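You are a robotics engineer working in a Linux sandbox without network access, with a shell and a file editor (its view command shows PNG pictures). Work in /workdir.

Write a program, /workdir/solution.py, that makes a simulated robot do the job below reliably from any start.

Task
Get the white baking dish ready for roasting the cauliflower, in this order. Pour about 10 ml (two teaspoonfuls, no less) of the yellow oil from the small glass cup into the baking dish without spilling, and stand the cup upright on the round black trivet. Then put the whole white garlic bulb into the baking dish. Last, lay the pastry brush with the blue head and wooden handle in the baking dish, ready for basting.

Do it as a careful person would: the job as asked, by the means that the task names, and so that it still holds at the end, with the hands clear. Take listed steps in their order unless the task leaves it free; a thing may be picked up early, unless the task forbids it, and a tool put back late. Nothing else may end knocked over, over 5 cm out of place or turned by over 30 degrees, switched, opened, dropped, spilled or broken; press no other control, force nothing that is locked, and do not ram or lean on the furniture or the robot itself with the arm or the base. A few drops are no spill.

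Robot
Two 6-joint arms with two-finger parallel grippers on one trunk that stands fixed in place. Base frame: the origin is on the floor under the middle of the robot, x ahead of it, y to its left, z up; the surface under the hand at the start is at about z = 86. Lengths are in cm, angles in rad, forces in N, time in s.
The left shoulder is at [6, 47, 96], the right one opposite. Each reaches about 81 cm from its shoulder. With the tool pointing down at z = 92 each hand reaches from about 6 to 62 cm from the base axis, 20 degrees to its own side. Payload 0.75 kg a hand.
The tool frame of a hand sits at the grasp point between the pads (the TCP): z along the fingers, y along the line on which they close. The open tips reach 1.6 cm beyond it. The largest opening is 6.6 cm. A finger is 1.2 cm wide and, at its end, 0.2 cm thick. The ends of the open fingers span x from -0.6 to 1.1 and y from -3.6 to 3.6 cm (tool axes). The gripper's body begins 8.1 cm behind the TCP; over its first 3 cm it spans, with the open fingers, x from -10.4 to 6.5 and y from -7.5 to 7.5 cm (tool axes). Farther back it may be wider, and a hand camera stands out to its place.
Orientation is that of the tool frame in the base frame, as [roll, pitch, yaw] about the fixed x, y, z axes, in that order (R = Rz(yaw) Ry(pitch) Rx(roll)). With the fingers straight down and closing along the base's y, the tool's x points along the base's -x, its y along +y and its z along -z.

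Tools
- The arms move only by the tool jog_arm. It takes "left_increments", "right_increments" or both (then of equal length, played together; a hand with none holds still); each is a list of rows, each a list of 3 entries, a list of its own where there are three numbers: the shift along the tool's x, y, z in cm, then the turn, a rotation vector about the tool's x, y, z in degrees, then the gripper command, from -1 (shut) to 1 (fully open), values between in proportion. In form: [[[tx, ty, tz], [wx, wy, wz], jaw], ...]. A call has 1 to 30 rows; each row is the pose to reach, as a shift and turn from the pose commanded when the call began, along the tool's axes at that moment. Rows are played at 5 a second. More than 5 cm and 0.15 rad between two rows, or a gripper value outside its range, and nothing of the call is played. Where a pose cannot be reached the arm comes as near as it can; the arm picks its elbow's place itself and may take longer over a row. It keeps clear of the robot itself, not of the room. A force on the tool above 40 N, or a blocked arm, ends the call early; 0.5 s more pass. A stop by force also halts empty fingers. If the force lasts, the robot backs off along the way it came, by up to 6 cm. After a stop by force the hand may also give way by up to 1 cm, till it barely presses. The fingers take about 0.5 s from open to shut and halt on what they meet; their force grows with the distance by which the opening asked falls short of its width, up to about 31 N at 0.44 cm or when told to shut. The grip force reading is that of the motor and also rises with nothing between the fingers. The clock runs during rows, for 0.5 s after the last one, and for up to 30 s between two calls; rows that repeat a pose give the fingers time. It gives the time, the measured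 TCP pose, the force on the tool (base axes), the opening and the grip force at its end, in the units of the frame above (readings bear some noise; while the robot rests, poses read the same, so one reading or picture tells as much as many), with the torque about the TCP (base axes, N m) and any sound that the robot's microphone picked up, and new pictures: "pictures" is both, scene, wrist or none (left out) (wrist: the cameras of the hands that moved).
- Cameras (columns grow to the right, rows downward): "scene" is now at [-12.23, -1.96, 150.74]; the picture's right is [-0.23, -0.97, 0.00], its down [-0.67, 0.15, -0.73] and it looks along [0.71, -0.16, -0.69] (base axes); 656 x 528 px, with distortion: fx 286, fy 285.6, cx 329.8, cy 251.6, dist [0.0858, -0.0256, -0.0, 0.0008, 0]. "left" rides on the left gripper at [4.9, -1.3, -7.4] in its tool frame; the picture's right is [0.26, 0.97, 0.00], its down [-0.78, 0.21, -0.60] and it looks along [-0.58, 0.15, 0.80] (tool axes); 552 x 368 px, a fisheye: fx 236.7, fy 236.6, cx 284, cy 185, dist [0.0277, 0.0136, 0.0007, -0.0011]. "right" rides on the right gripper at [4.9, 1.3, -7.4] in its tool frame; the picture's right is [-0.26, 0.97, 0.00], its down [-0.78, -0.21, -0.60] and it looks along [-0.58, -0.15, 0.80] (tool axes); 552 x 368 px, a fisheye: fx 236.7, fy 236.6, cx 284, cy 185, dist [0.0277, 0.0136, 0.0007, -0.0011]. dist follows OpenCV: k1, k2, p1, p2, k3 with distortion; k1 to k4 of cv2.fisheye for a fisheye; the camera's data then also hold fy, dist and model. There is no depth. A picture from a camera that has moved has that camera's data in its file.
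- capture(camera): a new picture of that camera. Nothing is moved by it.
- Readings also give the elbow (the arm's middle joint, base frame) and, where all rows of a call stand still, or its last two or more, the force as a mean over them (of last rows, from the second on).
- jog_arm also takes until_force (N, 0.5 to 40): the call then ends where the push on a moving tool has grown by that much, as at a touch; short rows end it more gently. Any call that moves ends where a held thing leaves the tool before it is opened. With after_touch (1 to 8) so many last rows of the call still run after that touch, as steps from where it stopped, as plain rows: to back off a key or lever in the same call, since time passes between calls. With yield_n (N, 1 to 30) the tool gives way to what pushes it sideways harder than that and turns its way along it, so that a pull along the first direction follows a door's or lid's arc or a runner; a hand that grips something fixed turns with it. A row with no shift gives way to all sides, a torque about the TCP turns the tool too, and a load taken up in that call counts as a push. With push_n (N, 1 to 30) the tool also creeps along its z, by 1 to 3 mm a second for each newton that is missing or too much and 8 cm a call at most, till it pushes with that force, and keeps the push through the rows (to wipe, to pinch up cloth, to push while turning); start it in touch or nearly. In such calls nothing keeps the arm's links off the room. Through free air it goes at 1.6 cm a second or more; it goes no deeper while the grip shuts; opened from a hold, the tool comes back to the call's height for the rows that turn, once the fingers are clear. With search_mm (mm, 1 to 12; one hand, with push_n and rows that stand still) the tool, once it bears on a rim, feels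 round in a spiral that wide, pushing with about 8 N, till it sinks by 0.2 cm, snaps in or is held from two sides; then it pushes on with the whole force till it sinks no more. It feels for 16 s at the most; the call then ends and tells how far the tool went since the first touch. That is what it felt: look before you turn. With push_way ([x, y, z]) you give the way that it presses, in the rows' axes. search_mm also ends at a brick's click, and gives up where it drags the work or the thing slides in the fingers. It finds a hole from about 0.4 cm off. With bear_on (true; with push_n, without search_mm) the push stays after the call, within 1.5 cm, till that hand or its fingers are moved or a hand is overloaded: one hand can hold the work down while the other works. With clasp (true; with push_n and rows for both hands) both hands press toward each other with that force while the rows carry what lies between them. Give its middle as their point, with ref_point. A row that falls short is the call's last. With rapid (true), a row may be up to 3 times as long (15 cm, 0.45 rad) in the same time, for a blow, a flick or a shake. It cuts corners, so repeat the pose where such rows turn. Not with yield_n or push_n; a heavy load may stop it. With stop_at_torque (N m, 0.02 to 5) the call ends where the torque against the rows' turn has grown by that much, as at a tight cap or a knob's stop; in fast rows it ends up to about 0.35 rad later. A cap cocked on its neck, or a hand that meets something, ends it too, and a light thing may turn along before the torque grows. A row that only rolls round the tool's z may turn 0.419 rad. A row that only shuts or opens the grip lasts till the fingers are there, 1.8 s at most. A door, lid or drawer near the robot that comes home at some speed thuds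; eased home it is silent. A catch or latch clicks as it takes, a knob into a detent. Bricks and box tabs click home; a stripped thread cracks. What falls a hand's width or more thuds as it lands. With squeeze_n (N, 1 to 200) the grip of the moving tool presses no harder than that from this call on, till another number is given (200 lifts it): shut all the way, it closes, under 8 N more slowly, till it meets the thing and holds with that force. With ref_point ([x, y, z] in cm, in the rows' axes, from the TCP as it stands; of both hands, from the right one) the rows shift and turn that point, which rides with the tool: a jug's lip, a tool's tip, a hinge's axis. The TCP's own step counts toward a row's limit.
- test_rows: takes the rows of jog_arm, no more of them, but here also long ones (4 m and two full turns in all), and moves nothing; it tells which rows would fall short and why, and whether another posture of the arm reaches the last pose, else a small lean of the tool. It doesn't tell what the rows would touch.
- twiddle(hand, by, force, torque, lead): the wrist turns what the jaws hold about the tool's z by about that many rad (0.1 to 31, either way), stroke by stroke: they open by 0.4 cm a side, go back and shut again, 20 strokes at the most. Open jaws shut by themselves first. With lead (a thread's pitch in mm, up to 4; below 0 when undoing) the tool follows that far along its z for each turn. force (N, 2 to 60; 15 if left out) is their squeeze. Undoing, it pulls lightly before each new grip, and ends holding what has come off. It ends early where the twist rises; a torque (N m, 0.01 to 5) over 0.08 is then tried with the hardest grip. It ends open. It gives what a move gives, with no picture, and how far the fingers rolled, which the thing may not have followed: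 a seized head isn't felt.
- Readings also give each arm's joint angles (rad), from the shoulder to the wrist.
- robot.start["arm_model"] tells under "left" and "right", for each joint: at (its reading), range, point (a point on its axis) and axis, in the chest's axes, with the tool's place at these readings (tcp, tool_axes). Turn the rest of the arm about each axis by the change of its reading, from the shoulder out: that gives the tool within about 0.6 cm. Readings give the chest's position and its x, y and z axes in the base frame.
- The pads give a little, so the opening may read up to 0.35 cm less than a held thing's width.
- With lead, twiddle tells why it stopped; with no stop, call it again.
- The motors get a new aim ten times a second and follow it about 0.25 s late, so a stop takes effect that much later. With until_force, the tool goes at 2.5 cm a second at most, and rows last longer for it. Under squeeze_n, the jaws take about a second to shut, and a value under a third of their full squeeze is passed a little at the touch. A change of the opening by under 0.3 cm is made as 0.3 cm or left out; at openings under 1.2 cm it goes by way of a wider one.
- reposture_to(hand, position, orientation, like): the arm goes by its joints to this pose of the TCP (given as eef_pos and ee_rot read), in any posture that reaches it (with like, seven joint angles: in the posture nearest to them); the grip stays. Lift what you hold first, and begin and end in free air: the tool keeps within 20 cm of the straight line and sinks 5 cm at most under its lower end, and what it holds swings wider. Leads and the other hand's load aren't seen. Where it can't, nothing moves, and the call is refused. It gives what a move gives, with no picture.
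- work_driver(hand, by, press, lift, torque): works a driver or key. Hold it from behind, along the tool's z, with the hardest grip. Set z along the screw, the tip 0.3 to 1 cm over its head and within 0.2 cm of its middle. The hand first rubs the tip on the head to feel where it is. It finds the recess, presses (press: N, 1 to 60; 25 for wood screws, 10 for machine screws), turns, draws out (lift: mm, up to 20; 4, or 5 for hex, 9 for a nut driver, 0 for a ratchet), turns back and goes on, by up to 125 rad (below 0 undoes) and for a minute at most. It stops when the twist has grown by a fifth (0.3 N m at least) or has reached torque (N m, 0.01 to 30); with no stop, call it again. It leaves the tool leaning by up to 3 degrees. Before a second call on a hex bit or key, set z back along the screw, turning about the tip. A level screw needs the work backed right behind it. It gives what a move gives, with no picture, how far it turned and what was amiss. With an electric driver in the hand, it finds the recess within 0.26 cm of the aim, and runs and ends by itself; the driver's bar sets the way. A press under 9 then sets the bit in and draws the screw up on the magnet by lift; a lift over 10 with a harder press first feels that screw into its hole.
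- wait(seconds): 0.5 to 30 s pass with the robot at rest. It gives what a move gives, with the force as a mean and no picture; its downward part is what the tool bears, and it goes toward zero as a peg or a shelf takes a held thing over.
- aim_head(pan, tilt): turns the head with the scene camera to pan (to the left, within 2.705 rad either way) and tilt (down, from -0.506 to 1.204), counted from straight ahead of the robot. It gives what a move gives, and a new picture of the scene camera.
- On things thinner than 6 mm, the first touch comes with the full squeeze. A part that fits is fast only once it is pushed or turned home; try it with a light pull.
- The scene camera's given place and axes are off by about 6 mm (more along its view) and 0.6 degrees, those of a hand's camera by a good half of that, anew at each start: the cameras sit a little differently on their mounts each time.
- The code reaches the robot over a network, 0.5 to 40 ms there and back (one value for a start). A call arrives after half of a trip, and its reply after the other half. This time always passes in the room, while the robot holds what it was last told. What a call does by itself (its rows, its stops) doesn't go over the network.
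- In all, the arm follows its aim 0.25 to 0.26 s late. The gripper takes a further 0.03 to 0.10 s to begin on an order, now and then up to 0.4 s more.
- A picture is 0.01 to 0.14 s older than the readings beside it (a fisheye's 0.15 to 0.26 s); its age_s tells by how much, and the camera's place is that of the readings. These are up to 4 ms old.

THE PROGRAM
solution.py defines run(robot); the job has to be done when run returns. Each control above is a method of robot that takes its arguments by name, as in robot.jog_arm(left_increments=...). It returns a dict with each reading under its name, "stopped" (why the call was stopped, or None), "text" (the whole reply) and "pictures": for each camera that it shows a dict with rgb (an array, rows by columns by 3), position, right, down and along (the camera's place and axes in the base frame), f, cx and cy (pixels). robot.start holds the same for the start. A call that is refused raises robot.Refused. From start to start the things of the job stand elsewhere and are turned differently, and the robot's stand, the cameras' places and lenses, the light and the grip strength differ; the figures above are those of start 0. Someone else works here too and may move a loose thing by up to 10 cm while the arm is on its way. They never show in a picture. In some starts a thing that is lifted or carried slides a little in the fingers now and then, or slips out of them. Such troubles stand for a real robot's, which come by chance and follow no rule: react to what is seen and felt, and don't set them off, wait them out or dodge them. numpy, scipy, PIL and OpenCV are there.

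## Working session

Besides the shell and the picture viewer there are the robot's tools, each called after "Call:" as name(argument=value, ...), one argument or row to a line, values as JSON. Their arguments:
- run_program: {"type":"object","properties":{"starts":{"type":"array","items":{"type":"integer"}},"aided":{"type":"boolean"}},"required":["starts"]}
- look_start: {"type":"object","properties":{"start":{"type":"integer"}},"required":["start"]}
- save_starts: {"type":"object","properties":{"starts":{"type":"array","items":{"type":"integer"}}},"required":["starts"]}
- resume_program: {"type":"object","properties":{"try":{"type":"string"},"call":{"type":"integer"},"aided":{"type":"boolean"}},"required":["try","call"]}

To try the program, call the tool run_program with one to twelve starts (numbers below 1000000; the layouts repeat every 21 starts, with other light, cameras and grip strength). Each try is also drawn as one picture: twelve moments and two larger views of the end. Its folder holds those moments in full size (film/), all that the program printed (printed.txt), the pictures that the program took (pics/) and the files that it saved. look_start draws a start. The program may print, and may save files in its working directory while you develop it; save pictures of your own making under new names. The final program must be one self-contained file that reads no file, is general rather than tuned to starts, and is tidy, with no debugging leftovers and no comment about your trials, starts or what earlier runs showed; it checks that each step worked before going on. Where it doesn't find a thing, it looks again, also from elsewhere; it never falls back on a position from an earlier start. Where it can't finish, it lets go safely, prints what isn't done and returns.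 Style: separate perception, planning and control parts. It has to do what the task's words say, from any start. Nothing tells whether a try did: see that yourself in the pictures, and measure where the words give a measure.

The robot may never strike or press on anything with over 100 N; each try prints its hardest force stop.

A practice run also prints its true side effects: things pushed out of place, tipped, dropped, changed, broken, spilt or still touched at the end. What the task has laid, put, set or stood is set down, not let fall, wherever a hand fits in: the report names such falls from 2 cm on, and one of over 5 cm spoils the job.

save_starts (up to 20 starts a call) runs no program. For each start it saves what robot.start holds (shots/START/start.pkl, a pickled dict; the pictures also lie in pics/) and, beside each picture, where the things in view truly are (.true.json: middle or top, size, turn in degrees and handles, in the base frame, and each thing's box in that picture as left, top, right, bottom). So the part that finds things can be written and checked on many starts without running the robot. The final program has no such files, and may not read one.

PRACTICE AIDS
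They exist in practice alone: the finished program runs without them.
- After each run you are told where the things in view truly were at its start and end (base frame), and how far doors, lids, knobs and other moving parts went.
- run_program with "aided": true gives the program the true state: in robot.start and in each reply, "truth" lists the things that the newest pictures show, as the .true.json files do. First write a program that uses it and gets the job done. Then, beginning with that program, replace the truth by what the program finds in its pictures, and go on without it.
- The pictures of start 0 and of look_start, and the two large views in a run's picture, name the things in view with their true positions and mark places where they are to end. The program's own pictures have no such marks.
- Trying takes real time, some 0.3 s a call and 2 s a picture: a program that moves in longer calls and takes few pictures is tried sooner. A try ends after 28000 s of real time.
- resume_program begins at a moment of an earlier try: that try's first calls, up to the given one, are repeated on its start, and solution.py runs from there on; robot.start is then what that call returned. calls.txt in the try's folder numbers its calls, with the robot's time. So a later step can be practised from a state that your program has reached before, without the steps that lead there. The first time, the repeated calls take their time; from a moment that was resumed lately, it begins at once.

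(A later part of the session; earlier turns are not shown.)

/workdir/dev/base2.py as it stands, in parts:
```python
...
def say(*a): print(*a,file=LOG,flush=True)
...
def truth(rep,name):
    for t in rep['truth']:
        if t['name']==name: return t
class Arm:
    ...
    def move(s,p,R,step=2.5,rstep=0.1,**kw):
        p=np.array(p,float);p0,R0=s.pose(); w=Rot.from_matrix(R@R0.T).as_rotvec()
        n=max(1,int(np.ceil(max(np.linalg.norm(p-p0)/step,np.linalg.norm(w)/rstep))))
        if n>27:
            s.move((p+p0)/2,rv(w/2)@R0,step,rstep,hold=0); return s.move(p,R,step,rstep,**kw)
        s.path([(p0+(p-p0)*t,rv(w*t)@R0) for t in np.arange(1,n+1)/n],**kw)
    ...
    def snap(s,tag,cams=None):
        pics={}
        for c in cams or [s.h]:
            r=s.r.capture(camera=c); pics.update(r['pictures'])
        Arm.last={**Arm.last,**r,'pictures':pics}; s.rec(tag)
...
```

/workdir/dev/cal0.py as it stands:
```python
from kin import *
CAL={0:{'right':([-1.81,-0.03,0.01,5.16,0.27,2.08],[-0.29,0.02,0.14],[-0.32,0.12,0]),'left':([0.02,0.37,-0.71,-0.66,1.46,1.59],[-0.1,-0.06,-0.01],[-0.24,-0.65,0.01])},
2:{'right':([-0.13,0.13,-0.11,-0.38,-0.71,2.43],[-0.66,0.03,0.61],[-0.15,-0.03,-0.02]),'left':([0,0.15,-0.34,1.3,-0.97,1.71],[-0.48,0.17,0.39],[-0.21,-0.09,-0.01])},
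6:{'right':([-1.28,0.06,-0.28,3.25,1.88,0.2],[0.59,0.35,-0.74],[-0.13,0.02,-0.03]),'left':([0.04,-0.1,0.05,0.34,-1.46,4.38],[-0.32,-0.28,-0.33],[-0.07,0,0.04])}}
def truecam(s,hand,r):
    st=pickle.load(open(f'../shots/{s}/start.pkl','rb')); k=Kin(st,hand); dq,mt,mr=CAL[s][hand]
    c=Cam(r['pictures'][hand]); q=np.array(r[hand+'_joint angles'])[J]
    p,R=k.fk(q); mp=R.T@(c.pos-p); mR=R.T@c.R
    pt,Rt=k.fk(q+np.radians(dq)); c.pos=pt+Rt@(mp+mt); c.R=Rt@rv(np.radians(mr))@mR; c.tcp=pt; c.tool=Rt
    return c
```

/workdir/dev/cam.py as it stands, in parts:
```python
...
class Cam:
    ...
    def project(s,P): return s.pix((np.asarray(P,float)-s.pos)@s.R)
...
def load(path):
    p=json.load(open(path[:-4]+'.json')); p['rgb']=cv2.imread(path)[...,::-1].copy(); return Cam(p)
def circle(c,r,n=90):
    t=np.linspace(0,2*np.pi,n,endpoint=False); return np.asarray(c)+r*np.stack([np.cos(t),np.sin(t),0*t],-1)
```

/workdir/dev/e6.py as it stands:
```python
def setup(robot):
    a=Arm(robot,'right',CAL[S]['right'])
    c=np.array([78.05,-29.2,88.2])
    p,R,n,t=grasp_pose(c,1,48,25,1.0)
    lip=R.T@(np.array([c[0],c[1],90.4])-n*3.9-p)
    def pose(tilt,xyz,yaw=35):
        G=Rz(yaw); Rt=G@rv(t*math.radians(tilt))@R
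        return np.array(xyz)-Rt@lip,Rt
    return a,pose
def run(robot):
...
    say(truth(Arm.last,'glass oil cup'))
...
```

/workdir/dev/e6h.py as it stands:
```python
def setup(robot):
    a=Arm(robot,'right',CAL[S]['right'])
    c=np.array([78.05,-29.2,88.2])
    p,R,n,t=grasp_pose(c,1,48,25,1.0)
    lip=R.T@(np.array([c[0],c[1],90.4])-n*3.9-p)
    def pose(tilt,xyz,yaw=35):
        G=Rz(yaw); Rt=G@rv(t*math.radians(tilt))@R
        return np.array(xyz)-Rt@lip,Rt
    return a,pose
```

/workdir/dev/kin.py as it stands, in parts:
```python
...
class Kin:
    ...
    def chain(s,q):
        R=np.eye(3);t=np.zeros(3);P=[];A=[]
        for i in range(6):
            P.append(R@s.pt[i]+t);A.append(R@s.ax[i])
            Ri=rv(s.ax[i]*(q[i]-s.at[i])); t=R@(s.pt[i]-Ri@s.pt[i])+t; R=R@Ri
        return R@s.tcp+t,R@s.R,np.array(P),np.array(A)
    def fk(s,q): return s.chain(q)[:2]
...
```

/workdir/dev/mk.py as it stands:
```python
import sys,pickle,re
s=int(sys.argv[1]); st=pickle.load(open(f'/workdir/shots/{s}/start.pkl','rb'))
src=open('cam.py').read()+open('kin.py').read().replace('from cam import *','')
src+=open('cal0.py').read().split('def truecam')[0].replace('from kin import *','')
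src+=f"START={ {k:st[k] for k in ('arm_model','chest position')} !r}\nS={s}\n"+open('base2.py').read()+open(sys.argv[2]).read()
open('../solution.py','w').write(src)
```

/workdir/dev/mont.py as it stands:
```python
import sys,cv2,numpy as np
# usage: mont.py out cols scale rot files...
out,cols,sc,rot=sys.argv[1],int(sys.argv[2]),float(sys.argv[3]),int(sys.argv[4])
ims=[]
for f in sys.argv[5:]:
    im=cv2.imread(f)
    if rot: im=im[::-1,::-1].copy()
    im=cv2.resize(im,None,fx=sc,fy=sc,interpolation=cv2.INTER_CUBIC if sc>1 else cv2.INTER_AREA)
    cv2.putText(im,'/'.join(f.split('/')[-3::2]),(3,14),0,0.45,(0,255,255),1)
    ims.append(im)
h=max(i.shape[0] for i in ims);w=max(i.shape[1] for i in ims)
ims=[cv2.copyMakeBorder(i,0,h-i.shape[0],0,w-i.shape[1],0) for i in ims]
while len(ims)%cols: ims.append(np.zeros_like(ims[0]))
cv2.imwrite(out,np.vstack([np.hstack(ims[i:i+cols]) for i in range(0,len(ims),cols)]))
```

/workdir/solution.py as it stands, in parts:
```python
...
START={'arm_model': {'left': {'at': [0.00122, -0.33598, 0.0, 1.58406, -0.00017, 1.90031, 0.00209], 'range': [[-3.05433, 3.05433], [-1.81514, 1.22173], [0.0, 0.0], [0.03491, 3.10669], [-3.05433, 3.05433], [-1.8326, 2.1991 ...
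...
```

```bash
cd /workdir/dev; cat e6h.py > e6.py; cat >> e6.py <<'E'
def run(robot):
    a,pose=setup(robot); P=[47,-27,92.5]
    a.move(*pose(20,[37,-5,99]),step=2,rstep=.08,hold=0)
    a.move(*pose(20,[47,-27,99],10),step=2.5,rstep=.08,hold=0)
    a.move(*pose(45,P,10),step=1.5,rstep=.08,hold=0)
    a.move(*pose(75,P,10),step=1,rstep=.03,hold=0); a.snap('75')
    a.move(*pose(105,P,10),step=1,rstep=.05,hold=15); a.snap('105')
    say(truth(Arm.last,'glass oil cup'))
    a.move(*pose(20,[47,-27,103],10),step=2,rstep=.1); a.snap('back',['right','scene'])
E
python3 mk.py 0 e6.py
```

```text
(no output)
```

Call:
resume_program(
  try="runs/007_start0",
  call=28,
  aided=true,
)

```text
start 0: the program ran to its end; ended at 61 s after 10 calls; force stops 0; side effects: spilled 29 ml or g; oil cup is still touched; something was spilt; picture: runs/010_start0/film.png
truly, at the start (base frame, cm): glass oil cup middle [78.0, -29.3, 88.2], turned 175.0 degrees; baking dish middle [35.4, -1.8, 88.7], turned -171.0 degrees; trivet middle [35.0, -48.8, 86.9], turned 35.0 degrees; garlic bulb middle [34.1, -29.1, 88.6], turned 96.0 degrees; pastry brush middle [46.0, 23.8, 86.6], turned -42.0 degrees; hot plate dial middle [59.4, 50.5, 89.2], turned to -0.0 degrees (shut 0.0, open -240.0); seasoning dish middle [58.2, -26.8, 87.2], turned -91.0 degrees; pepper dish middle [58.8, -14.8, 87.2], turned -90.0 degrees
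truly, at the end (base frame, cm): glass oil cup middle [45.0, -23.4, 100.7], turned -167.0 degrees; baking dish middle [35.4, -1.8, 88.7], turned -171.0 degrees; trivet middle [35.0, -48.8, 86.9], turned 35.0 degrees; garlic bulb middle [34.1, -29.1, 88.6], turned 96.0 degrees; pastry brush middle [46.0, 23.8, 86.6], turned -42.0 degrees; seasoning dish middle [58.2, -26.8, 87.2], turned -91.0 degrees; pepper dish middle [58.8, -14.8, 87.2], turned -90.0 degrees; salt dish middle [59.0, -4.0, 87.2], turned -91.0 degrees; butter pat middle [78.2, -13.5, 87.6]; butter bowl middle [78.0, -11.9, 88.1], turned -90.0 degrees; garlic dish middle [77.6, -38.7, 87.2], turned -93.0 degrees; butter pat middle [80.4, -11.1, 88.2]; hot plate dial middle [59.4, 50.5, 89.2], turned to -0.0 degrees (shut 0.0, open -240.0)
truly, parts that move: hot plate dial turns from 0 (shut) to -240 (open) degrees: -0 at the start, -0 to -0 on the way, -0 at the end
```

```bash
cd /workdir; python3 dev/mont.py dev/v.png 3 1 0 $(ls runs/009_start0/pics/*_{right,scene}.png | tail -5) $(ls runs/010_start0/pics/*_{right,scene}.png | tail -4)
```

```text
(no output)
```

View /workdir/dev/v.png

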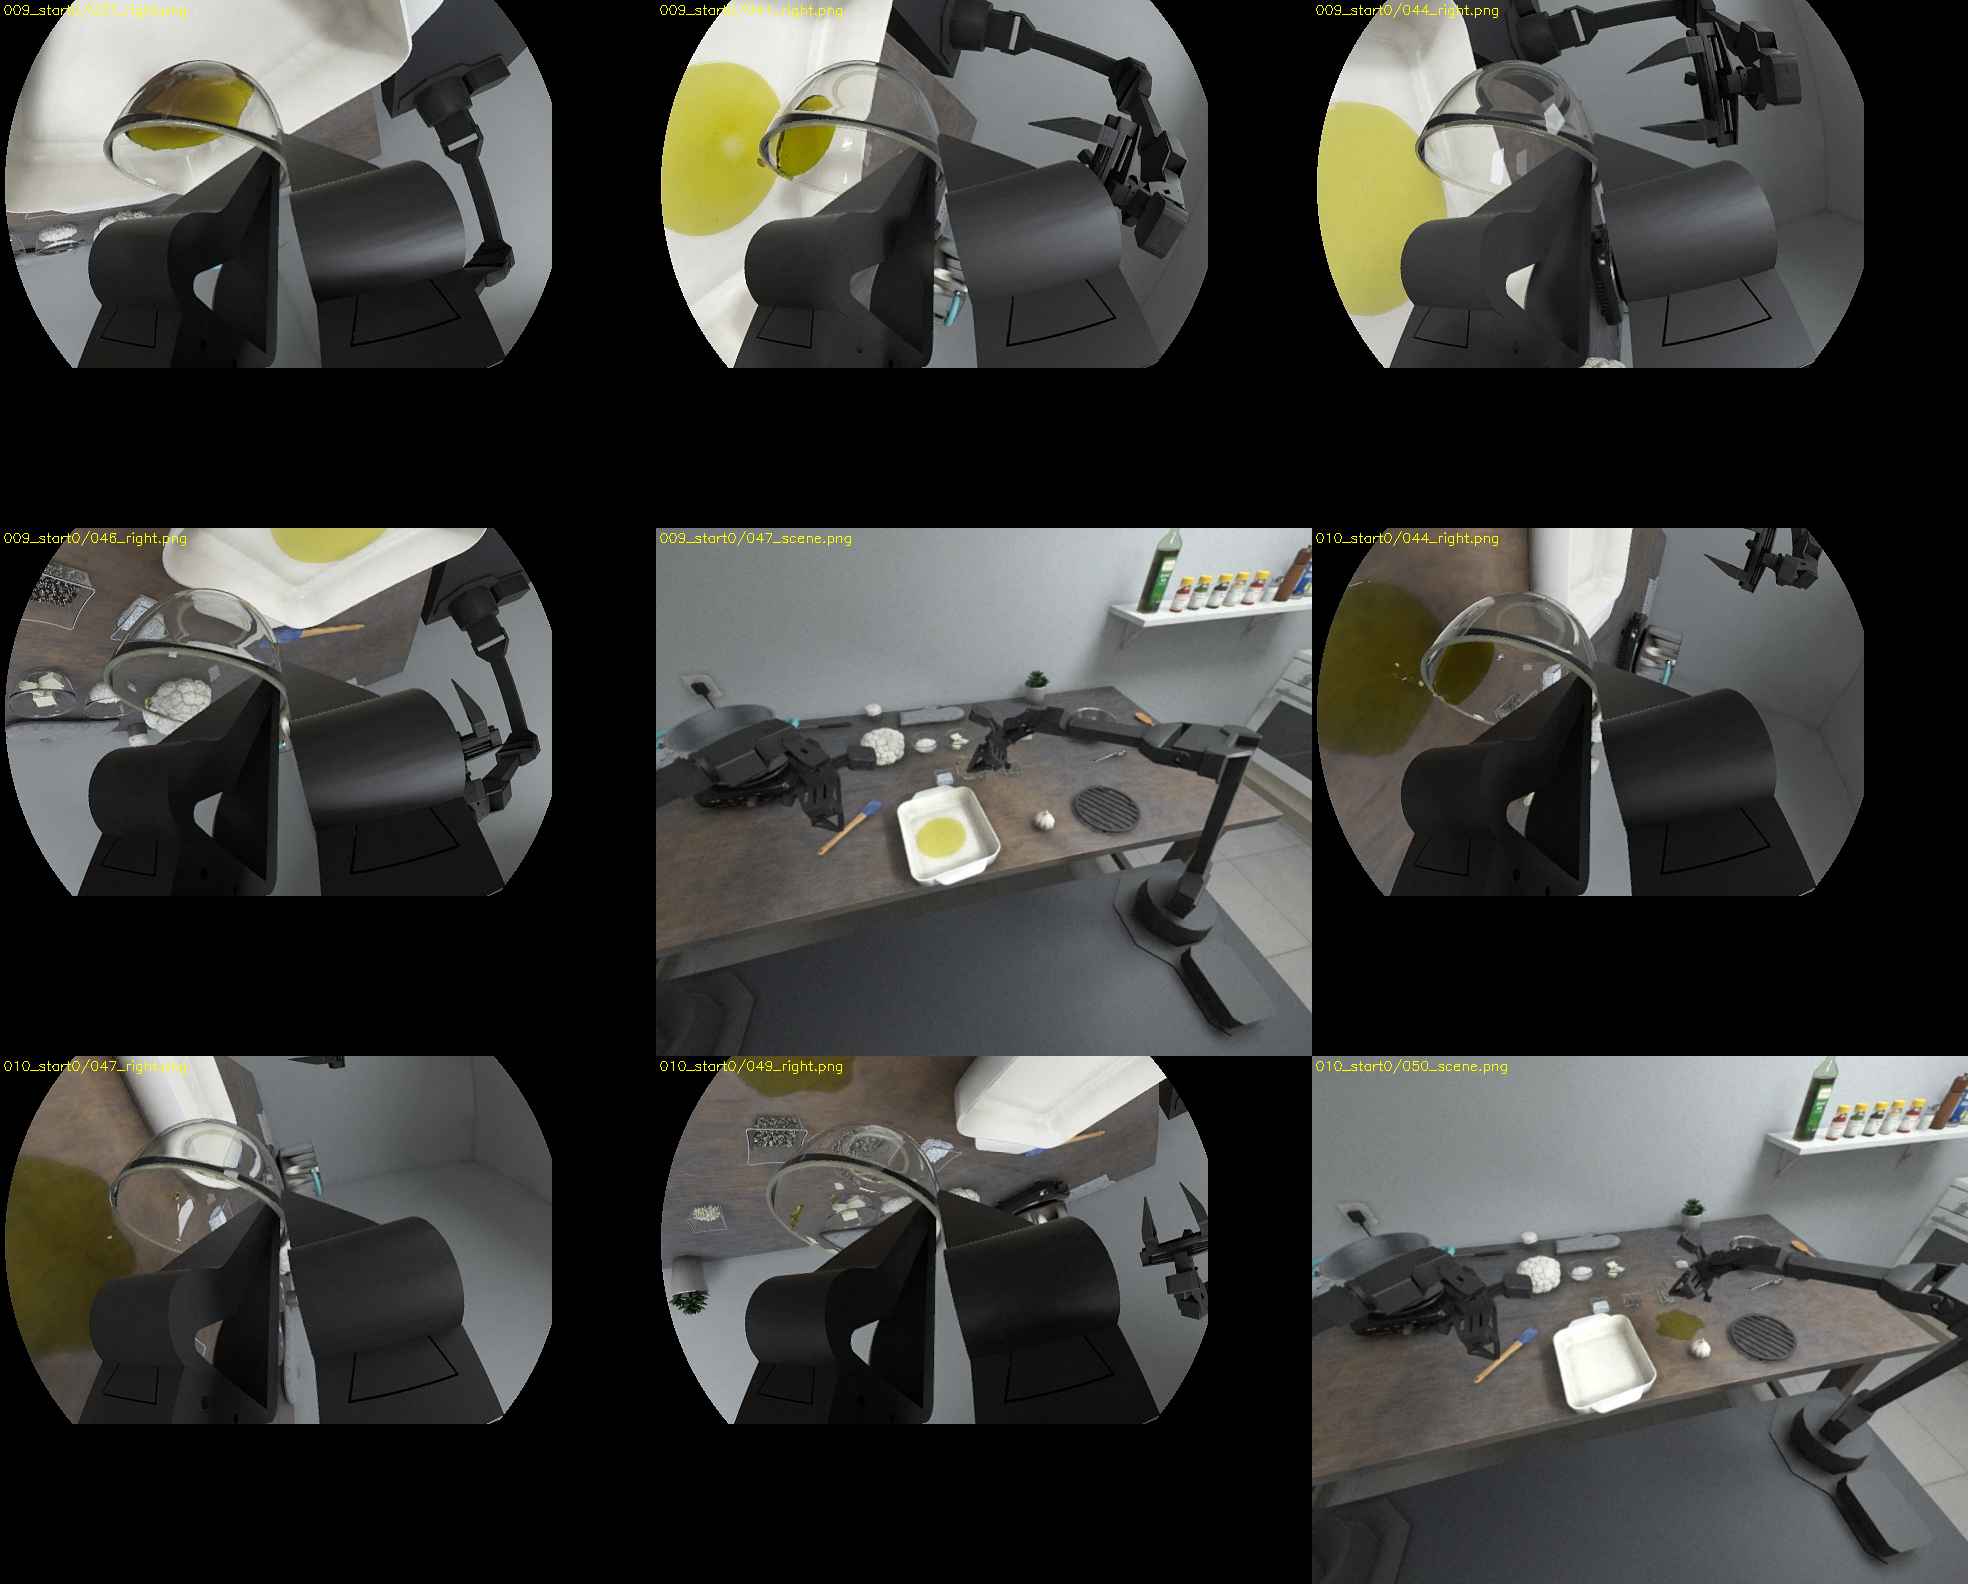

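```bash
cd /workdir/dev; cat e6h.py > e6.py; cat >> e6.py <<'E'
def run(robot):
    a,pose=setup(robot); P=[36.4,-1.2,92.5]
    a.move(*pose(45,P),step=1.5,rstep=.08,hold=0)
    a.move(*pose(57,P),step=1,rstep=.02,hold=0); a.snap('57a')
    for i in range(4):
        a.move(*pose(57,P),hold=2) if 0 else None
        Arm.last=robot.wait(seconds=1); a.snap('57w'); say(Arm.last['time_s'],truth(Arm.last,'glass oil cup'))
    a.move(*pose(40,P),step=2,rstep=.06); a.snap('40')
    a.move(*pose(5,[45,-25,103],15),step=2.5,rstep=.1); a.snap('back',['scene','left'])
    for i in range(3):
        Arm.last=robot.wait(seconds=18); a.snap('wait',['scene','left'])
E
python3 mk.py 0 e6.py
```

```text
(no output)
```

Call:
resume_program(
  try="runs/007_start0",
  call=28,
  aided=true,
)

```text
start 0: the program ran to its end; ended at 113 s after 25 calls; force stops 0; side effects: spilled 6 ml or g; oil cup is still touched; something was spilt; picture: runs/011_start0/film.png
truly, at the start (base frame, cm): glass oil cup middle [78.0, -29.3, 88.2], turned 175.0 degrees; baking dish middle [35.4, -1.8, 88.7], turned -171.0 degrees; trivet middle [35.0, -48.8, 86.9], turned 35.0 degrees; garlic bulb middle [34.1, -29.1, 88.6], turned 96.0 degrees; pastry brush middle [46.0, 23.8, 86.6], turned -42.0 degrees; hot plate dial middle [59.4, 50.5, 89.2], turned to -0.0 degrees (shut 0.0, open -240.0); seasoning dish middle [58.2, -26.8, 87.2], turned -91.0 degrees; pepper dish middle [58.8, -14.8, 87.2], turned -90.0 degrees
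truly, at the end (base frame, cm): glass oil cup middle [42.4, -22.2, 101.3], turned -159.0 degrees; baking dish middle [35.4, -1.8, 88.7], turned -171.0 degrees; trivet middle [35.0, -48.8, 86.9], turned 35.0 degrees; garlic bulb middle [34.1, -29.1, 88.6], turned 96.0 degrees; pastry brush middle [46.0, 23.8, 86.6], turned -42.0 degrees; seasoning dish middle [58.2, -26.8, 87.2], turned -91.0 degrees; pepper dish middle [58.8, -14.8, 87.2], turned -90.0 degrees; salt dish middle [59.0, -4.0, 87.2], turned -91.0 degrees; butter pat middle [78.2, -13.5, 87.6]; butter bowl middle [78.0, -11.9, 88.1], turned -90.0 degrees; hot plate dial middle [59.4, 50.5, 89.2], turned to -0.0 degrees (shut 0.0, open -240.0)
truly, parts that move: hot plate dial turns from 0 (shut) to -240 (open) degrees: -0 at the start, -0 to -0 on the way, -0 at the end
```

```bash
cd /workdir/dev; grep tilt ../runs/011_start0/log.txt | cut -c1-150; cat > pud.py <<'E'
from cal0 import *
import sys
def puddle(c,centre,z=86.6):
    g=np.arange(-10,10,0.05); gx,gy=np.meshgrid(centre[0]-g,centre[1]-g,indexing='ij')
    m=c.project(np.stack([gx,gy,0*gx+z],-1)).astype(np.float32)
    im=cv2.remap(c.rgb,m[...,0],m[...,1],cv2.INTER_LINEAR); f=im.astype(float)
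    y=((f[...,0]+f[...,1])/2-f[...,2])/(f[...,1]+10); br=f[...,1]>0.6*np.percentile(f[...,1],90)
    top=np.percentile(y[br],97); lo=np.percentile(y[br],20)
    k=((y>(top+lo)/2)&br).astype(np.uint8); w=((y<(top+lo)/2)&br&(f[...,1]>0.75*np.percentile(f[...,1],90))).astype(np.uint8)
    n,lab,stt,cen=cv2.connectedComponentsWithStats(k); i=1+stt[1:,4].argmax(); k=(lab==i).astype(np.uint8)
    e=np.argwhere((cv2.dilate(w,np.ones((3,3)))>0)&(k>0)).astype(float)
    rng=np.random.default_rng(0);best=None
    def fit(p):
        s=np.linalg.lstsq(np.c_[2*p,np.ones(len(p))],(p**2).sum(1),rcond=None)[0]; return s[:2],np.sqrt(s[2]+s[:2]@s[:2])
    for _ in range(300):
        cc,r=fit(e[rng.choice(len(e),3)]); inl=np.abs(np.linalg.norm(e-cc,axis=1)-r)<2.5
        if r<150 and(best is None or inl.sum()>best.sum()): best=inl
    cc,r=fit(e[best]); cv2.circle(im,(int(cc[1]),int(cc[0])),int(r),(255,0,0),1)
    return im,k.sum()*0.0025,np.pi*(r*.05)**2,np.array(centre[:2])+10-cc*.05
if __name__=='__main__':
  ims=[]
  for run in sys.argv[1:]:
    for tag,r in pickle.load(open(f'../runs/{run}/log.pkl','rb')):
        for h in r['pictures']:
            c=Cam(r['pictures'][h]) if h=='scene' else truecam(0,h,r)
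            if h=='right' and tag=='back': continue
            im,a,b,cc=puddle(c,[35.4,-1.8]); print(run,tag,h,r['time_s'],round(a,1),round(b,1),cc); ims.append(cv2.resize(im,(300,300)))
  while len(ims)%6: ims.append(ims[0]*0)
  cv2.imwrite('v.png',np.vstack([np.hstack(ims[i:i+6]) for i in range(0,len(ims),6)])[...,::-1])
E
python3 pud.py 009_start0 011_start0
```

```text
48.1 {'name': 'glass oil cup', 'centre': [32.5, 0.6, 94.1], 'size': [8.0, 8.0, 4.4], 'yaw': -137.0, 'tilt': 54, 'foot_top_z': [88.7, 99.6]}
49.6 {'name': 'glass oil cup', 'centre': [32.5, 0.6, 94.2], 'size': [8.0, 8.0, 4.4], 'yaw': -137.0, 'tilt': 54, 'foot_top_z': [88.7, 99.6]}
51.2 {'name': 'glass oil cup', 'centre': [32.6, 0.6, 94.2], 'size': [8.0, 8.0, 4.4], 'yaw': -137.0, 'tilt': 54, 'foot_top_z': [88.7, 99.6]}
52.7 {'name': 'glass oil cup', 'centre': [32.6, 0.7, 94.2], 'size': [8.0, 8.0, 4.4], 'yaw': -137.0, 'tilt': 54, 'foot_top_z': [88.7, 99.6]}
009_start0 75 right 48.9 68.7 84.1 [36.25 -0.13]
009_start0 105 right 54.6 90.5 130.1 [36.33  0.04]
009_start0 back scene 58.6 128.9 127.5 [35.17 -0.46]
009_start0 back left 58.6 111.1 126.5 [36.33 -0.22]
011_start0 57a right 46.6 28.0 27.7 [35.99 -1.99]
011_start0 57w right 48.1 44.6 47.6 [36.06 -2.06]
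011_start0 57w right 49.6 49.7 55.5 [36.05 -2.04]
011_start0 57w right 51.2 49.7 55.5 [36.02 -2.05]
011_start0 57w right 52.7 49.6 55.4 [36.02 -2.06]
011_start0 40 right 54.6 46.4 62.0 [35.88 -2.16]
011_start0 back scene 57.6 59.5 58.6 [35.03 -2.54]
011_start0 back left 57.6 56.4 57.8 [36.06 -2.54]
011_start0 wait scene 76.1 59.5 58.5 [35.03 -2.54]
011_start0 wait left 76.1 50.0 52.3 [36.07 -2.6 ]
011_start0 wait scene 94.6 59.5 58.6 [35.03 -2.54]
011_start0 wait left 94.6 54.8 57.7 [36.01 -2.45]
011_start0 wait scene 113.2 59.4 58.4 [35.03 -2.54]
011_start0 wait left 113.2 53.0 55.9 [36.02 -2.49]
```

View /workdir/dev/v.png

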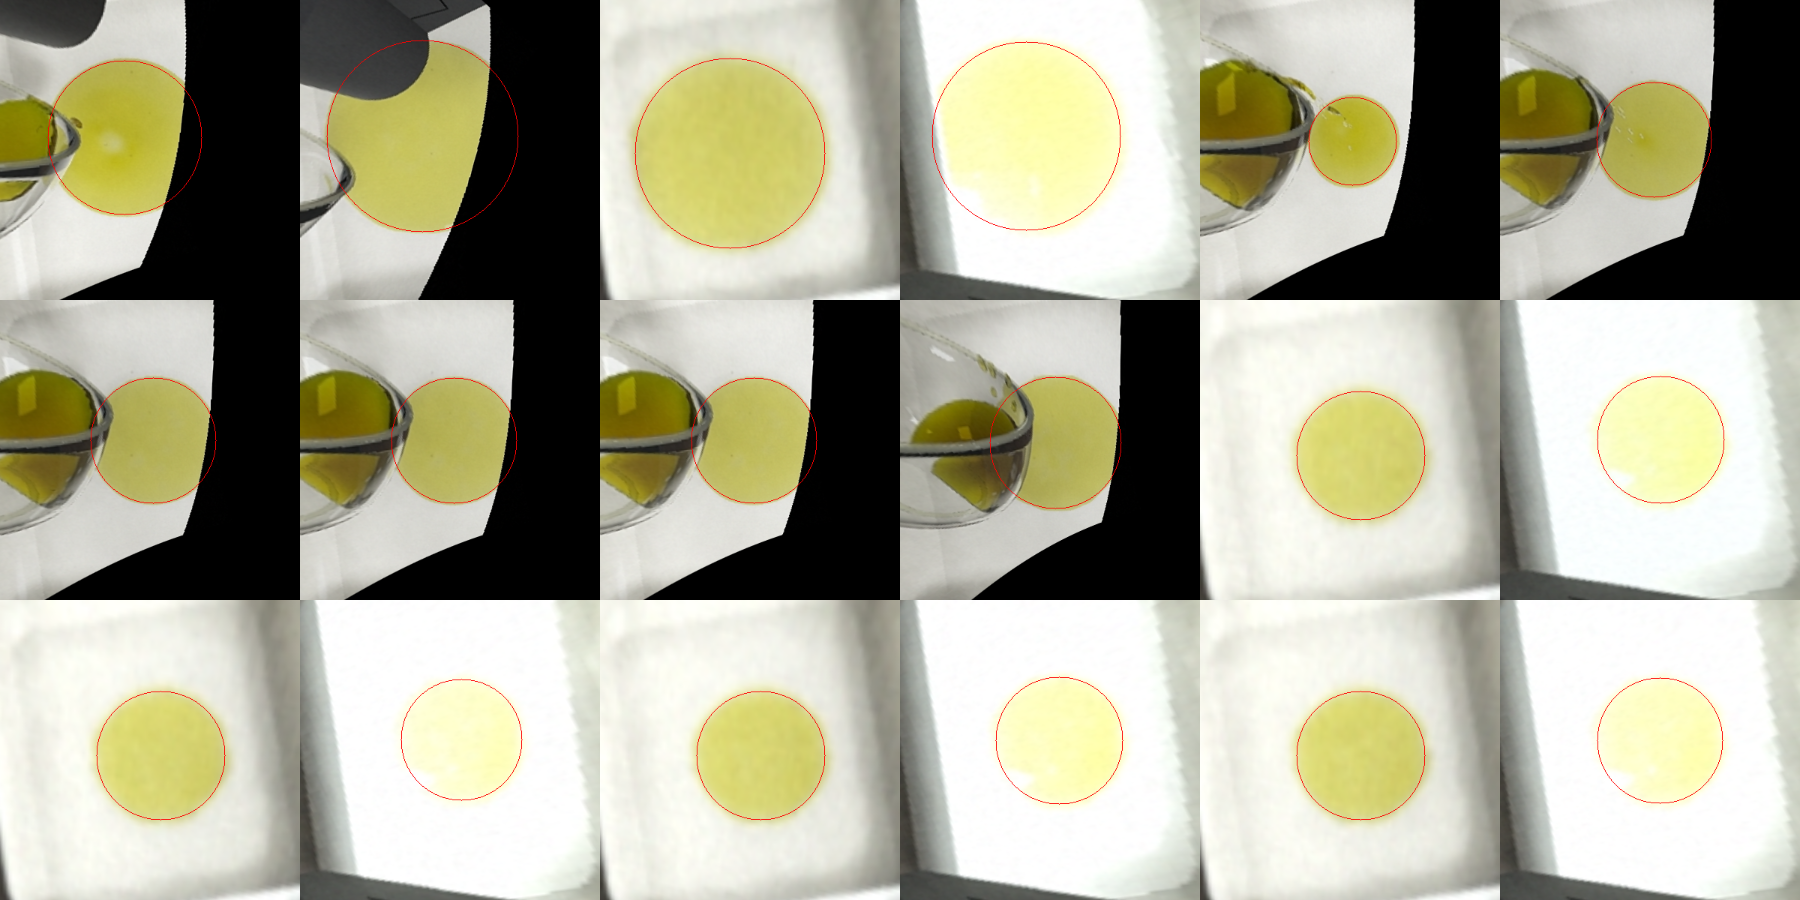

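```bash
cd /workdir; cut -c1-180 runs/011_start0/log.txt | grep move; python3 - <<'E'
import cv2,glob,numpy as np
f=sorted(glob.glob('runs/011_start0/pics/*_scene.png'));g=sorted(glob.glob('runs/011_start0/pics/*_left.png'))
ims=[cv2.resize(cv2.imread(x)[200:370,230:470],None,fx=4,fy=4,interpolation=cv2.INTER_CUBIC) for x in (f[-4],f[-1])]
ims2=[cv2.resize(cv2.imread(x)[::-1,::-1][20:190,190:430],None,fx=4,fy=4,interpolation=cv2.INTER_CUBIC) for x in (g[-4],g[-1])]
e=cv2.imread('runs/011_start0/film.png')[600:]; e=cv2.resize(e,None,fx=1.5,fy=1.5)
cv2.imwrite('dev/v.png',np.vstack([np.hstack(ims),np.hstack(ims2),e]))
E
```

```text
move right [30.69  0.45 97.08] err [-0.11 -0.11 -0.13] [-0.39 -0.25  0.41] F [-10.4, -10.5, -0.2] w 0.28 31.3 q [ 0.89  0.31  1.75  1.07  0.73 -1.01] None t 43.9
move right [31.73  0.15 98.21] err [ 0.15 -0.02 -0.08] [-0.06 -0.14 -0.18] F [-11.6, -10.9, 0.4] w 0.28 30.8 q [ 0.82  0.36  1.68  1.17  0.9  -0.95] None t 46.6
move right [30.33  0.56 96.54] err [ 0.28  0.05 -1.4 ] [-0.83  1.62 -0.27] F [11.4, 13.5, -3.3] w 0.28 30.7 q [ 0.92  0.33  1.76  1.05  0.66 -1.04] None t 54.6
move right [ 38.94 -20.58 102.69] err [-0.18  0.08  0.42] [ 0.83 -0.05  0.53] F [11.9, 7.9, 0.3] w 0.25 31.1 q [ 0.64 -0.23  2.15  0.3   0.38 -0.74] None t 57.6
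```

View /workdir/dev/v.png

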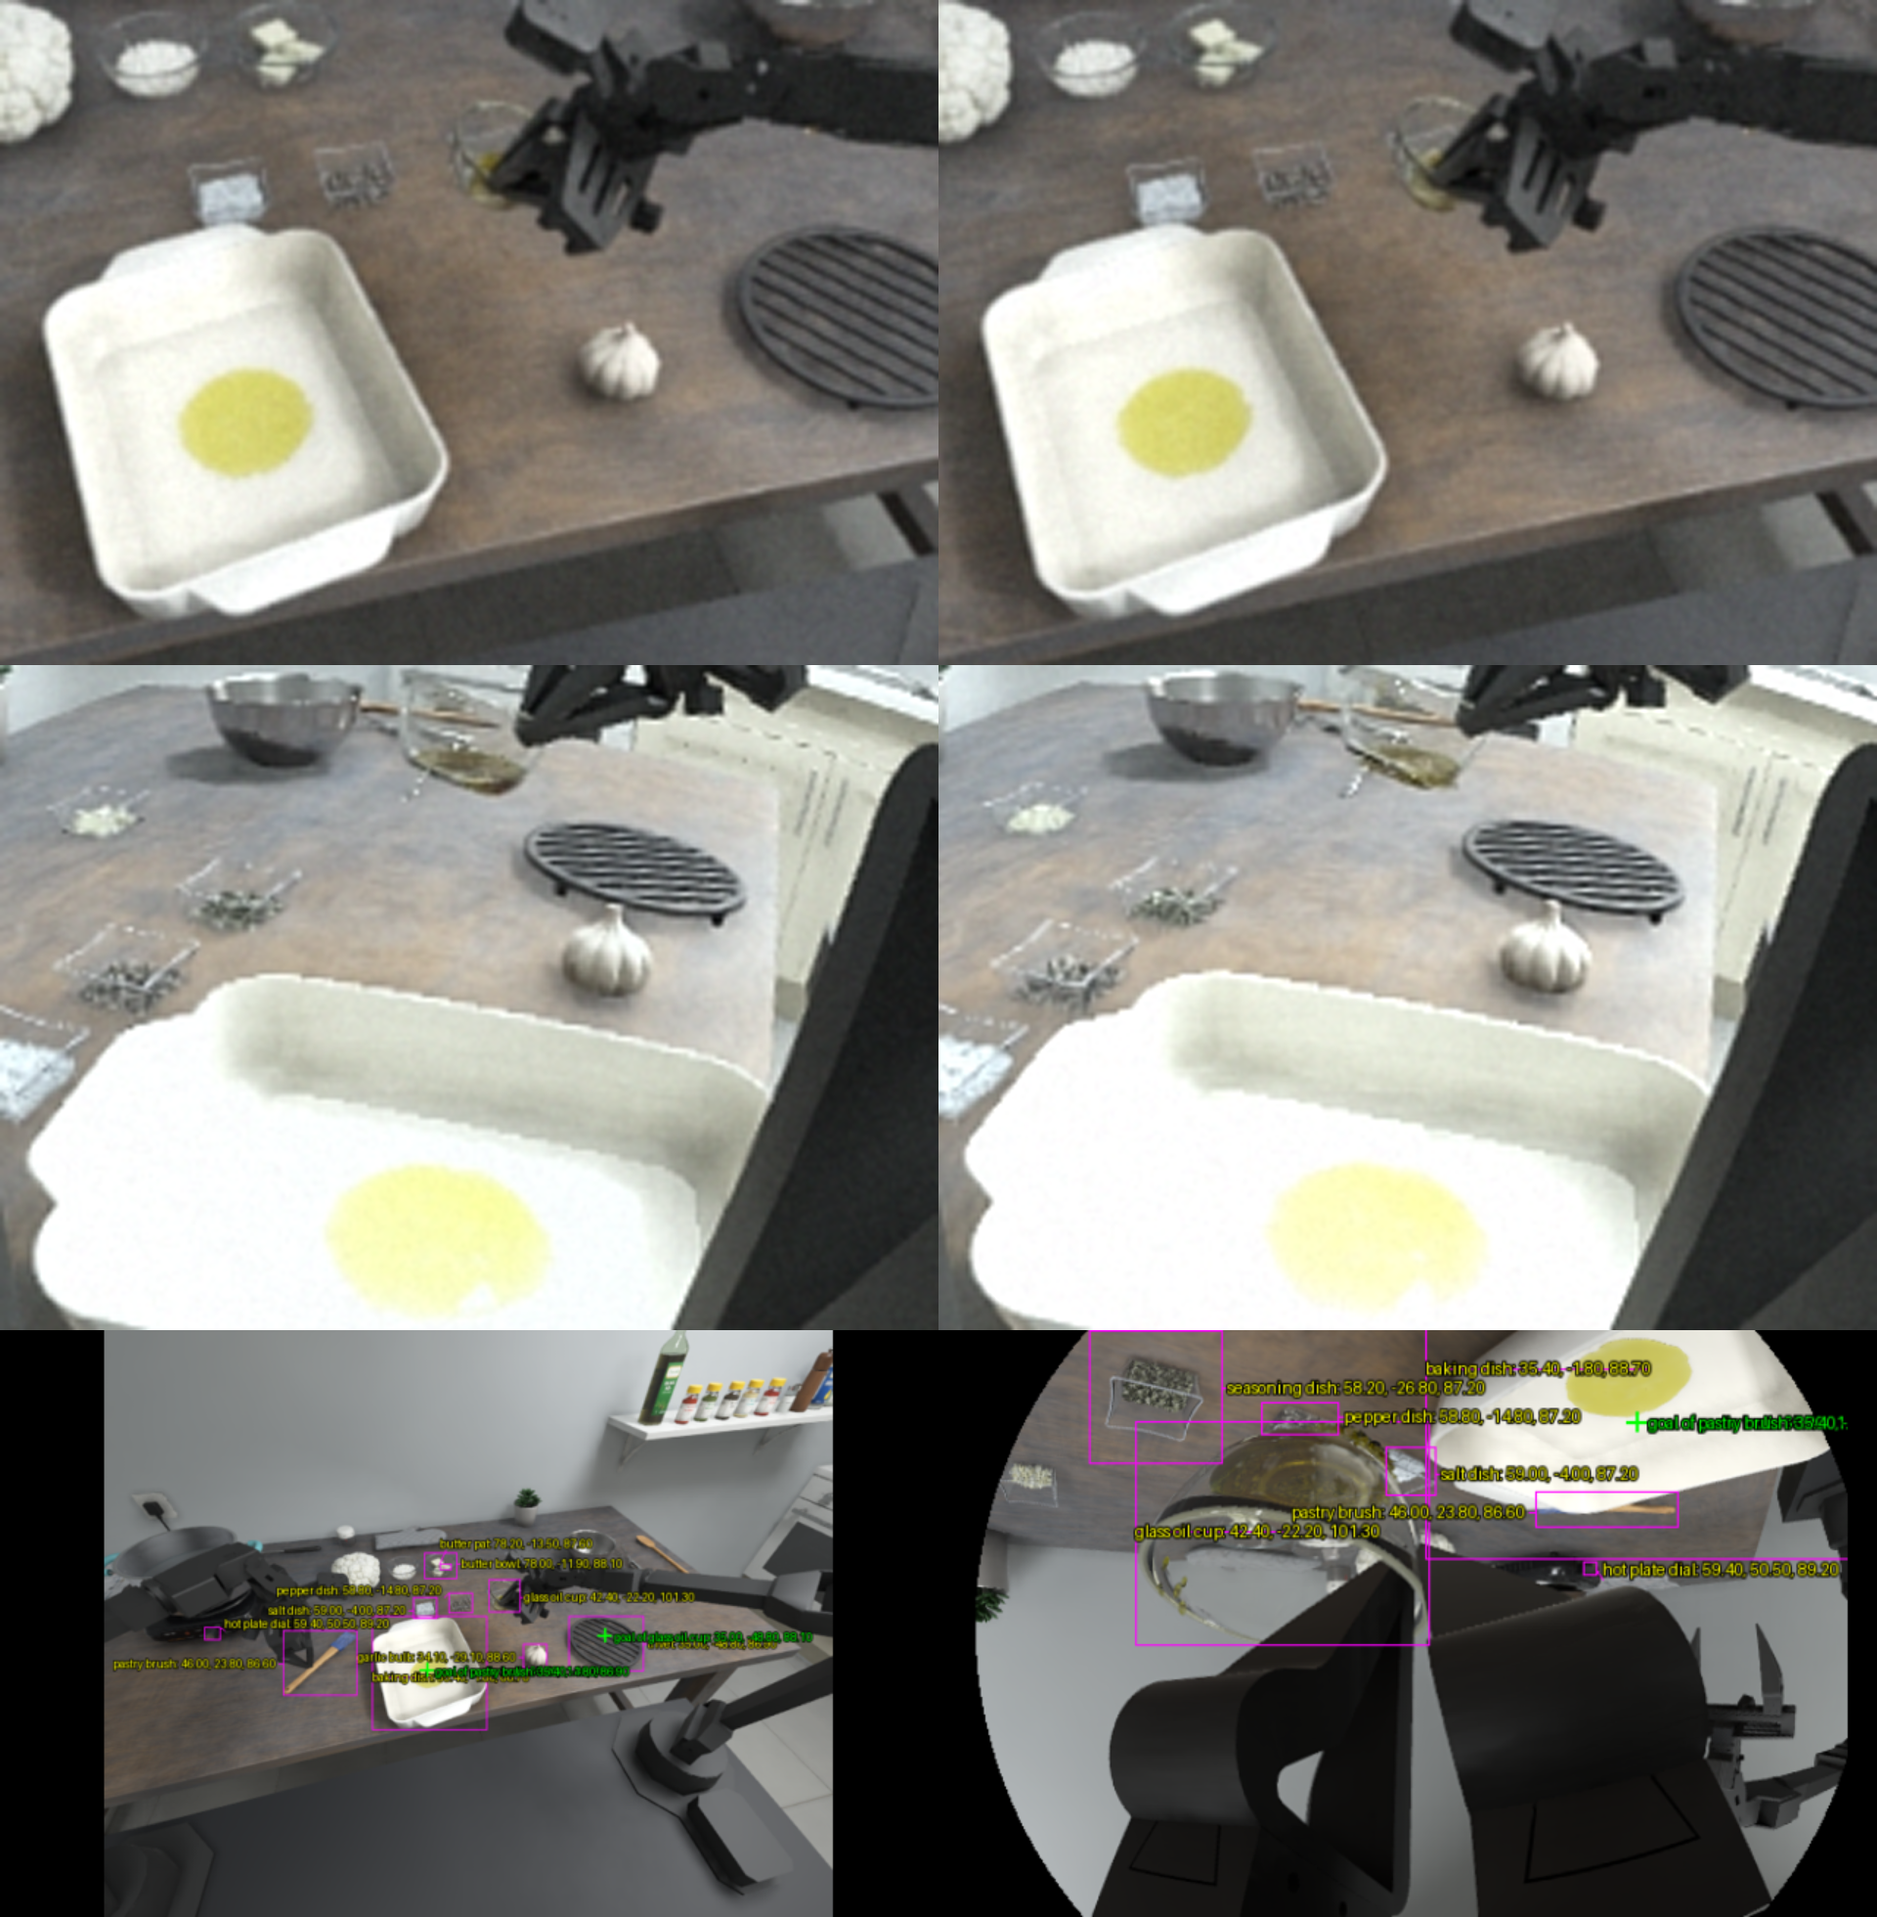

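```bash
cd /workdir/dev; cat > e7.py <<'E'
def run(robot):
    k=Kin(START,'right'); last=robot.start
    q=lambda: np.array(last['right_joint angles'])[J]
    qc=q().copy(); out=[]
    def go(qn,n,hold=1):
        nonlocal last,qc
        p0,R0=k.fk(qc); rows=[]
        for t in list(np.arange(1,n+1)/n)+[1]*hold:
            p,R=k.fk(qc+(qn-qc)*t); rows.append([(R0.T@(p-p0)).tolist(),np.degrees(Rot.from_matrix(R0.T@R).as_rotvec()).tolist(),1])
        last=robot.jog_arm(right_increments=rows,pictures='none'); qc=qn.copy()
        p,R,P,A=k.chain(q()); tau=np.cross(A,p-P)@np.array(last['right_contact_force'])/100+A@np.array(last['right_torque'])
        out.append((qc,q(),tau,last['time_s'])); say(np.degrees(qc),'lag',np.degrees(qc-q()),'tau',tau,last['stopped'])
    for base in ([.28,.85,.7,.18,.65,-.7],[.3,0,1.8,0,1.3,.3]):
        base=np.array(base); go(base,26)
        for j in (1,2,4,0):
            for d in (1,2,2.5,3,3.3,2,1,0,-1,-1.5,-2,-2.3,-1,0):
                qn=base.copy(); qn[j]+=math.radians(d); go(qn,2)
            say('')
    pickle.dump(out,open('id.pkl','wb'))
E
python3 mk.py 0 e7.py
```

```text
(no output)
```

Call:
run_program(
  starts=[0],
  aided=true,
)

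```text
start 0: the program ran to its end; ended at 136 s after 114 calls; force stops 0; side effects: none; picture: runs/012_start0/film.png
truly, at the start (base frame, cm): glass oil cup middle [78.0, -29.3, 88.2], turned 175.0 degrees; baking dish middle [35.4, -1.8, 88.7], turned -171.0 degrees; trivet middle [35.0, -48.8, 86.9], turned 35.0 degrees; garlic bulb middle [34.1, -29.1, 88.6], turned 96.0 degrees; pastry brush middle [46.0, 23.8, 86.6], turned -42.0 degrees; hot plate dial middle [59.4, 50.5, 89.2], turned to -0.0 degrees (shut 0.0, open -240.0); seasoning dish middle [58.2, -26.8, 87.2], turned -91.0 degrees; pepper dish middle [58.8, -14.8, 87.2], turned -90.0 degrees
truly, at the end (base frame, cm): glass oil cup middle [78.0, -29.3, 88.2], turned 175.0 degrees; baking dish middle [35.4, -1.8, 88.7], turned -171.0 degrees; trivet middle [35.0, -48.8, 86.9], turned 35.0 degrees; garlic bulb middle [34.1, -29.1, 88.6], turned 96.0 degrees; pastry brush middle [46.0, 23.8, 86.6], turned -42.0 degrees; seasoning dish middle [58.2, -26.8, 87.2], turned -91.0 degrees; pepper dish middle [58.8, -14.8, 87.2], turned -90.0 degrees; teaspoon middle [57.5, -63.0, 86.7], turned -86.0 degrees; salt dish middle [59.0, -4.0, 87.2], turned -91.0 degrees; garlic dish middle [77.6, -38.7, 87.2], turned -93.0 degrees; hot plate dial middle [59.4, 50.5, 89.2], turned to -0.0 degrees (shut 0.0, open -240.0); small mixing bowl middle [72.5, -63.5, 89.9], turned -90.0 degrees
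truly, parts that move: hot plate dial turns from 0 (shut) to -240 (open) degrees: -0 at the start, -0 to -0 on the way, -0 at the end
```

```bash
cd /workdir/dev; python3 - <<'E'
import pickle,numpy as np
np.set_printoptions(precision=2,suppress=True,linewidth=200)
o=pickle.load(open('../runs/012_start0/id.pkl','rb')); i=0
for b in range(2):
    b0=o[i][0]; print('base',np.degrees(o[i][0]-o[i][1]),o[i][2]); i+=1
    for j in (1,2,4,0):
        s=o[i:i+14]; i+=14
        print(j,'cmd ',np.degrees([x[0][j]-b0[j] for x in s])); print('  meas',np.degrees([x[1][j]-b0[j] for x in s])); print('  tau ',np.array([x[2][j] for x in s]))
        print('  others drift',np.degrees(s[-1][0]-s[-1][1]))
E
grep -v None ../runs/012_start0/log.txt | grep . | head
```

```text
base [-0.17 -0.52  0.52 -0.17 -0.97 -0.29] [ 1.76  0.96  4.73  0.04  4.32 -0.06]
1 cmd  [ 1.   2.   2.5  3.   3.3  2.   1.   0.  -1.  -1.5 -2.  -2.3 -1.   0. ]
  meas [1.49 2.41 2.41 3.21 3.5  3.5  3.5  3.38 2.18 1.49 1.38 1.09 0.92 0.92]
  tau  [-0.08  1.06 -2.98 -0.87 -1.7   3.63  0.35  6.78  1.22  1.74  5.32  5.91 -1.06  0.47]
  others drift [ 0.06 -0.92  0.8  -0.17 -0.57 -0.23]
2 cmd  [ 1.   2.   2.5  3.   3.3  2.   1.   0.  -1.  -1.5 -2.  -2.3 -1.   0. ]
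  meas [ 0.17  1.2   2.18  2.18  2.52  1.2   0.11  0.   -1.83 -2.64 -2.98 -3.72 -0.52 -0.23]
  tau  [-3.35 -2.97 -3.69 -2.05  0.05  4.93  4.04  3.17  3.4   5.22  4.99 -3.19  2.78 -0.63]
  others drift [ 0.06 -0.97  0.23  0.   -0.06 -0.29]
4 cmd  [ 1.   2.   2.5  3.   3.3  2.   1.   0.  -1.  -1.5 -2.  -2.3 -1.   0. ]
  meas [ 1.03  2.64  2.75  3.38  3.38  2.58  1.83  0.97  0.17 -1.03 -1.32 -1.32 -0.74  0.46]
  tau  [-0.38  3.78  0.82  1.96  0.88  0.74  2.53  1.24  3.64 -1.66  0.82  2.53 -0.63  0.53]
  others drift [ 0.06 -1.09  0.52 -0.46 -0.46  0.11]
0 cmd  [ 1.   2.   2.5  3.   3.3  2.   1.   0.  -1.  -1.5 -2.  -2.3 -1.   0. ]
  meas [ 0.97  1.83  2.23  2.86  3.04  2.06  1.03  0.17 -0.86 -1.43 -1.95 -2.23 -1.26 -0.34]
  tau  [-0.59 -0.06 -0.33 -1.28 -0.09  0.64  1.1   0.69 -0.49  1.51  1.38  0.98 -0.68 -0.2 ]
  others drift [ 0.34 -1.09  0.92 -0.57 -0.86  0.  ]
base [ 0.11 -1.38  0.23 -0.69  0.4   0.52] [-0.03  0.34 -4.15  0.07 -3.35 -0.02]
1 cmd  [ 1.   2.   2.5  3.   3.3  2.   1.   0.  -1.  -1.5 -2.  -2.3 -1.   0. ]
  meas [ 1.32  1.38  2.01  2.52  2.58  2.58  2.52  1.38  0.4   0.   -0.52 -0.8  -0.8  -0.4 ]
  tau  [-0.49 -1.56 -1.18 -1.41 -0.92  0.8   1.3   1.48  1.2   1.75  2.44  2.21 -0.33 -0.32]
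  others drift [ 0.11  0.4  -0.17 -0.52  0.17  0.4 ]
2 cmd  [ 1.   2.   2.5  3.   3.3  2.   1.   0.  -1.  -1.5 -2.  -2.3 -1.   0. ]
  meas [ 0.86  2.06  2.29  2.75  2.86  2.06  1.09  0.06 -0.74 -0.92 -1.55 -1.95 -1.03  0.06]
  tau  [-2.12 -2.63 -2.38 -1.89 -1.41  3.33  4.26  4.28  4.36  4.13  4.15  4.51 -2.74 -2.93]
  others drift [ 0.11  0.   -0.06 -0.52  0.17  0.52]
4 cmd  [ 1.   2.   2.5  3.   3.3  2.   1.   0.  -1.  -1.5 -2.  -2.3 -1.   0. ]
  meas [ 0.63  1.72  2.41  2.41  3.04  2.52  1.43  0.23 -0.8  -1.38 -2.06 -2.06 -1.26 -0.4 ]
  tau  [ 0.21  0.28 -0.55 -1.68  0.14  1.72  0.9   0.87  0.13 -0.5  -0.36  0.83  0.09 -0.92]
  others drift [ 0.11  0.   -0.17 -0.52  0.4   0.4 ]
0 cmd  [ 1.   2.   2.5  3.   3.3  2.   1.   0.  -1.  -1.5 -2.  -2.3 -1.   0. ]
  meas [ 0.63  1.89  2.41  2.81  3.09  2.23  0.92  0.11 -1.09 -1.6  -1.78 -2.29 -1.26 -0.17]
  tau  [-0.47 -0.3  -0.5  -0.3  -0.72  0.23  0.21  0.4   0.24  0.04  0.21  0.09 -0.42 -0.26]
  others drift [ 0.17  0.   -0.29 -0.57  0.06  0.11]
```

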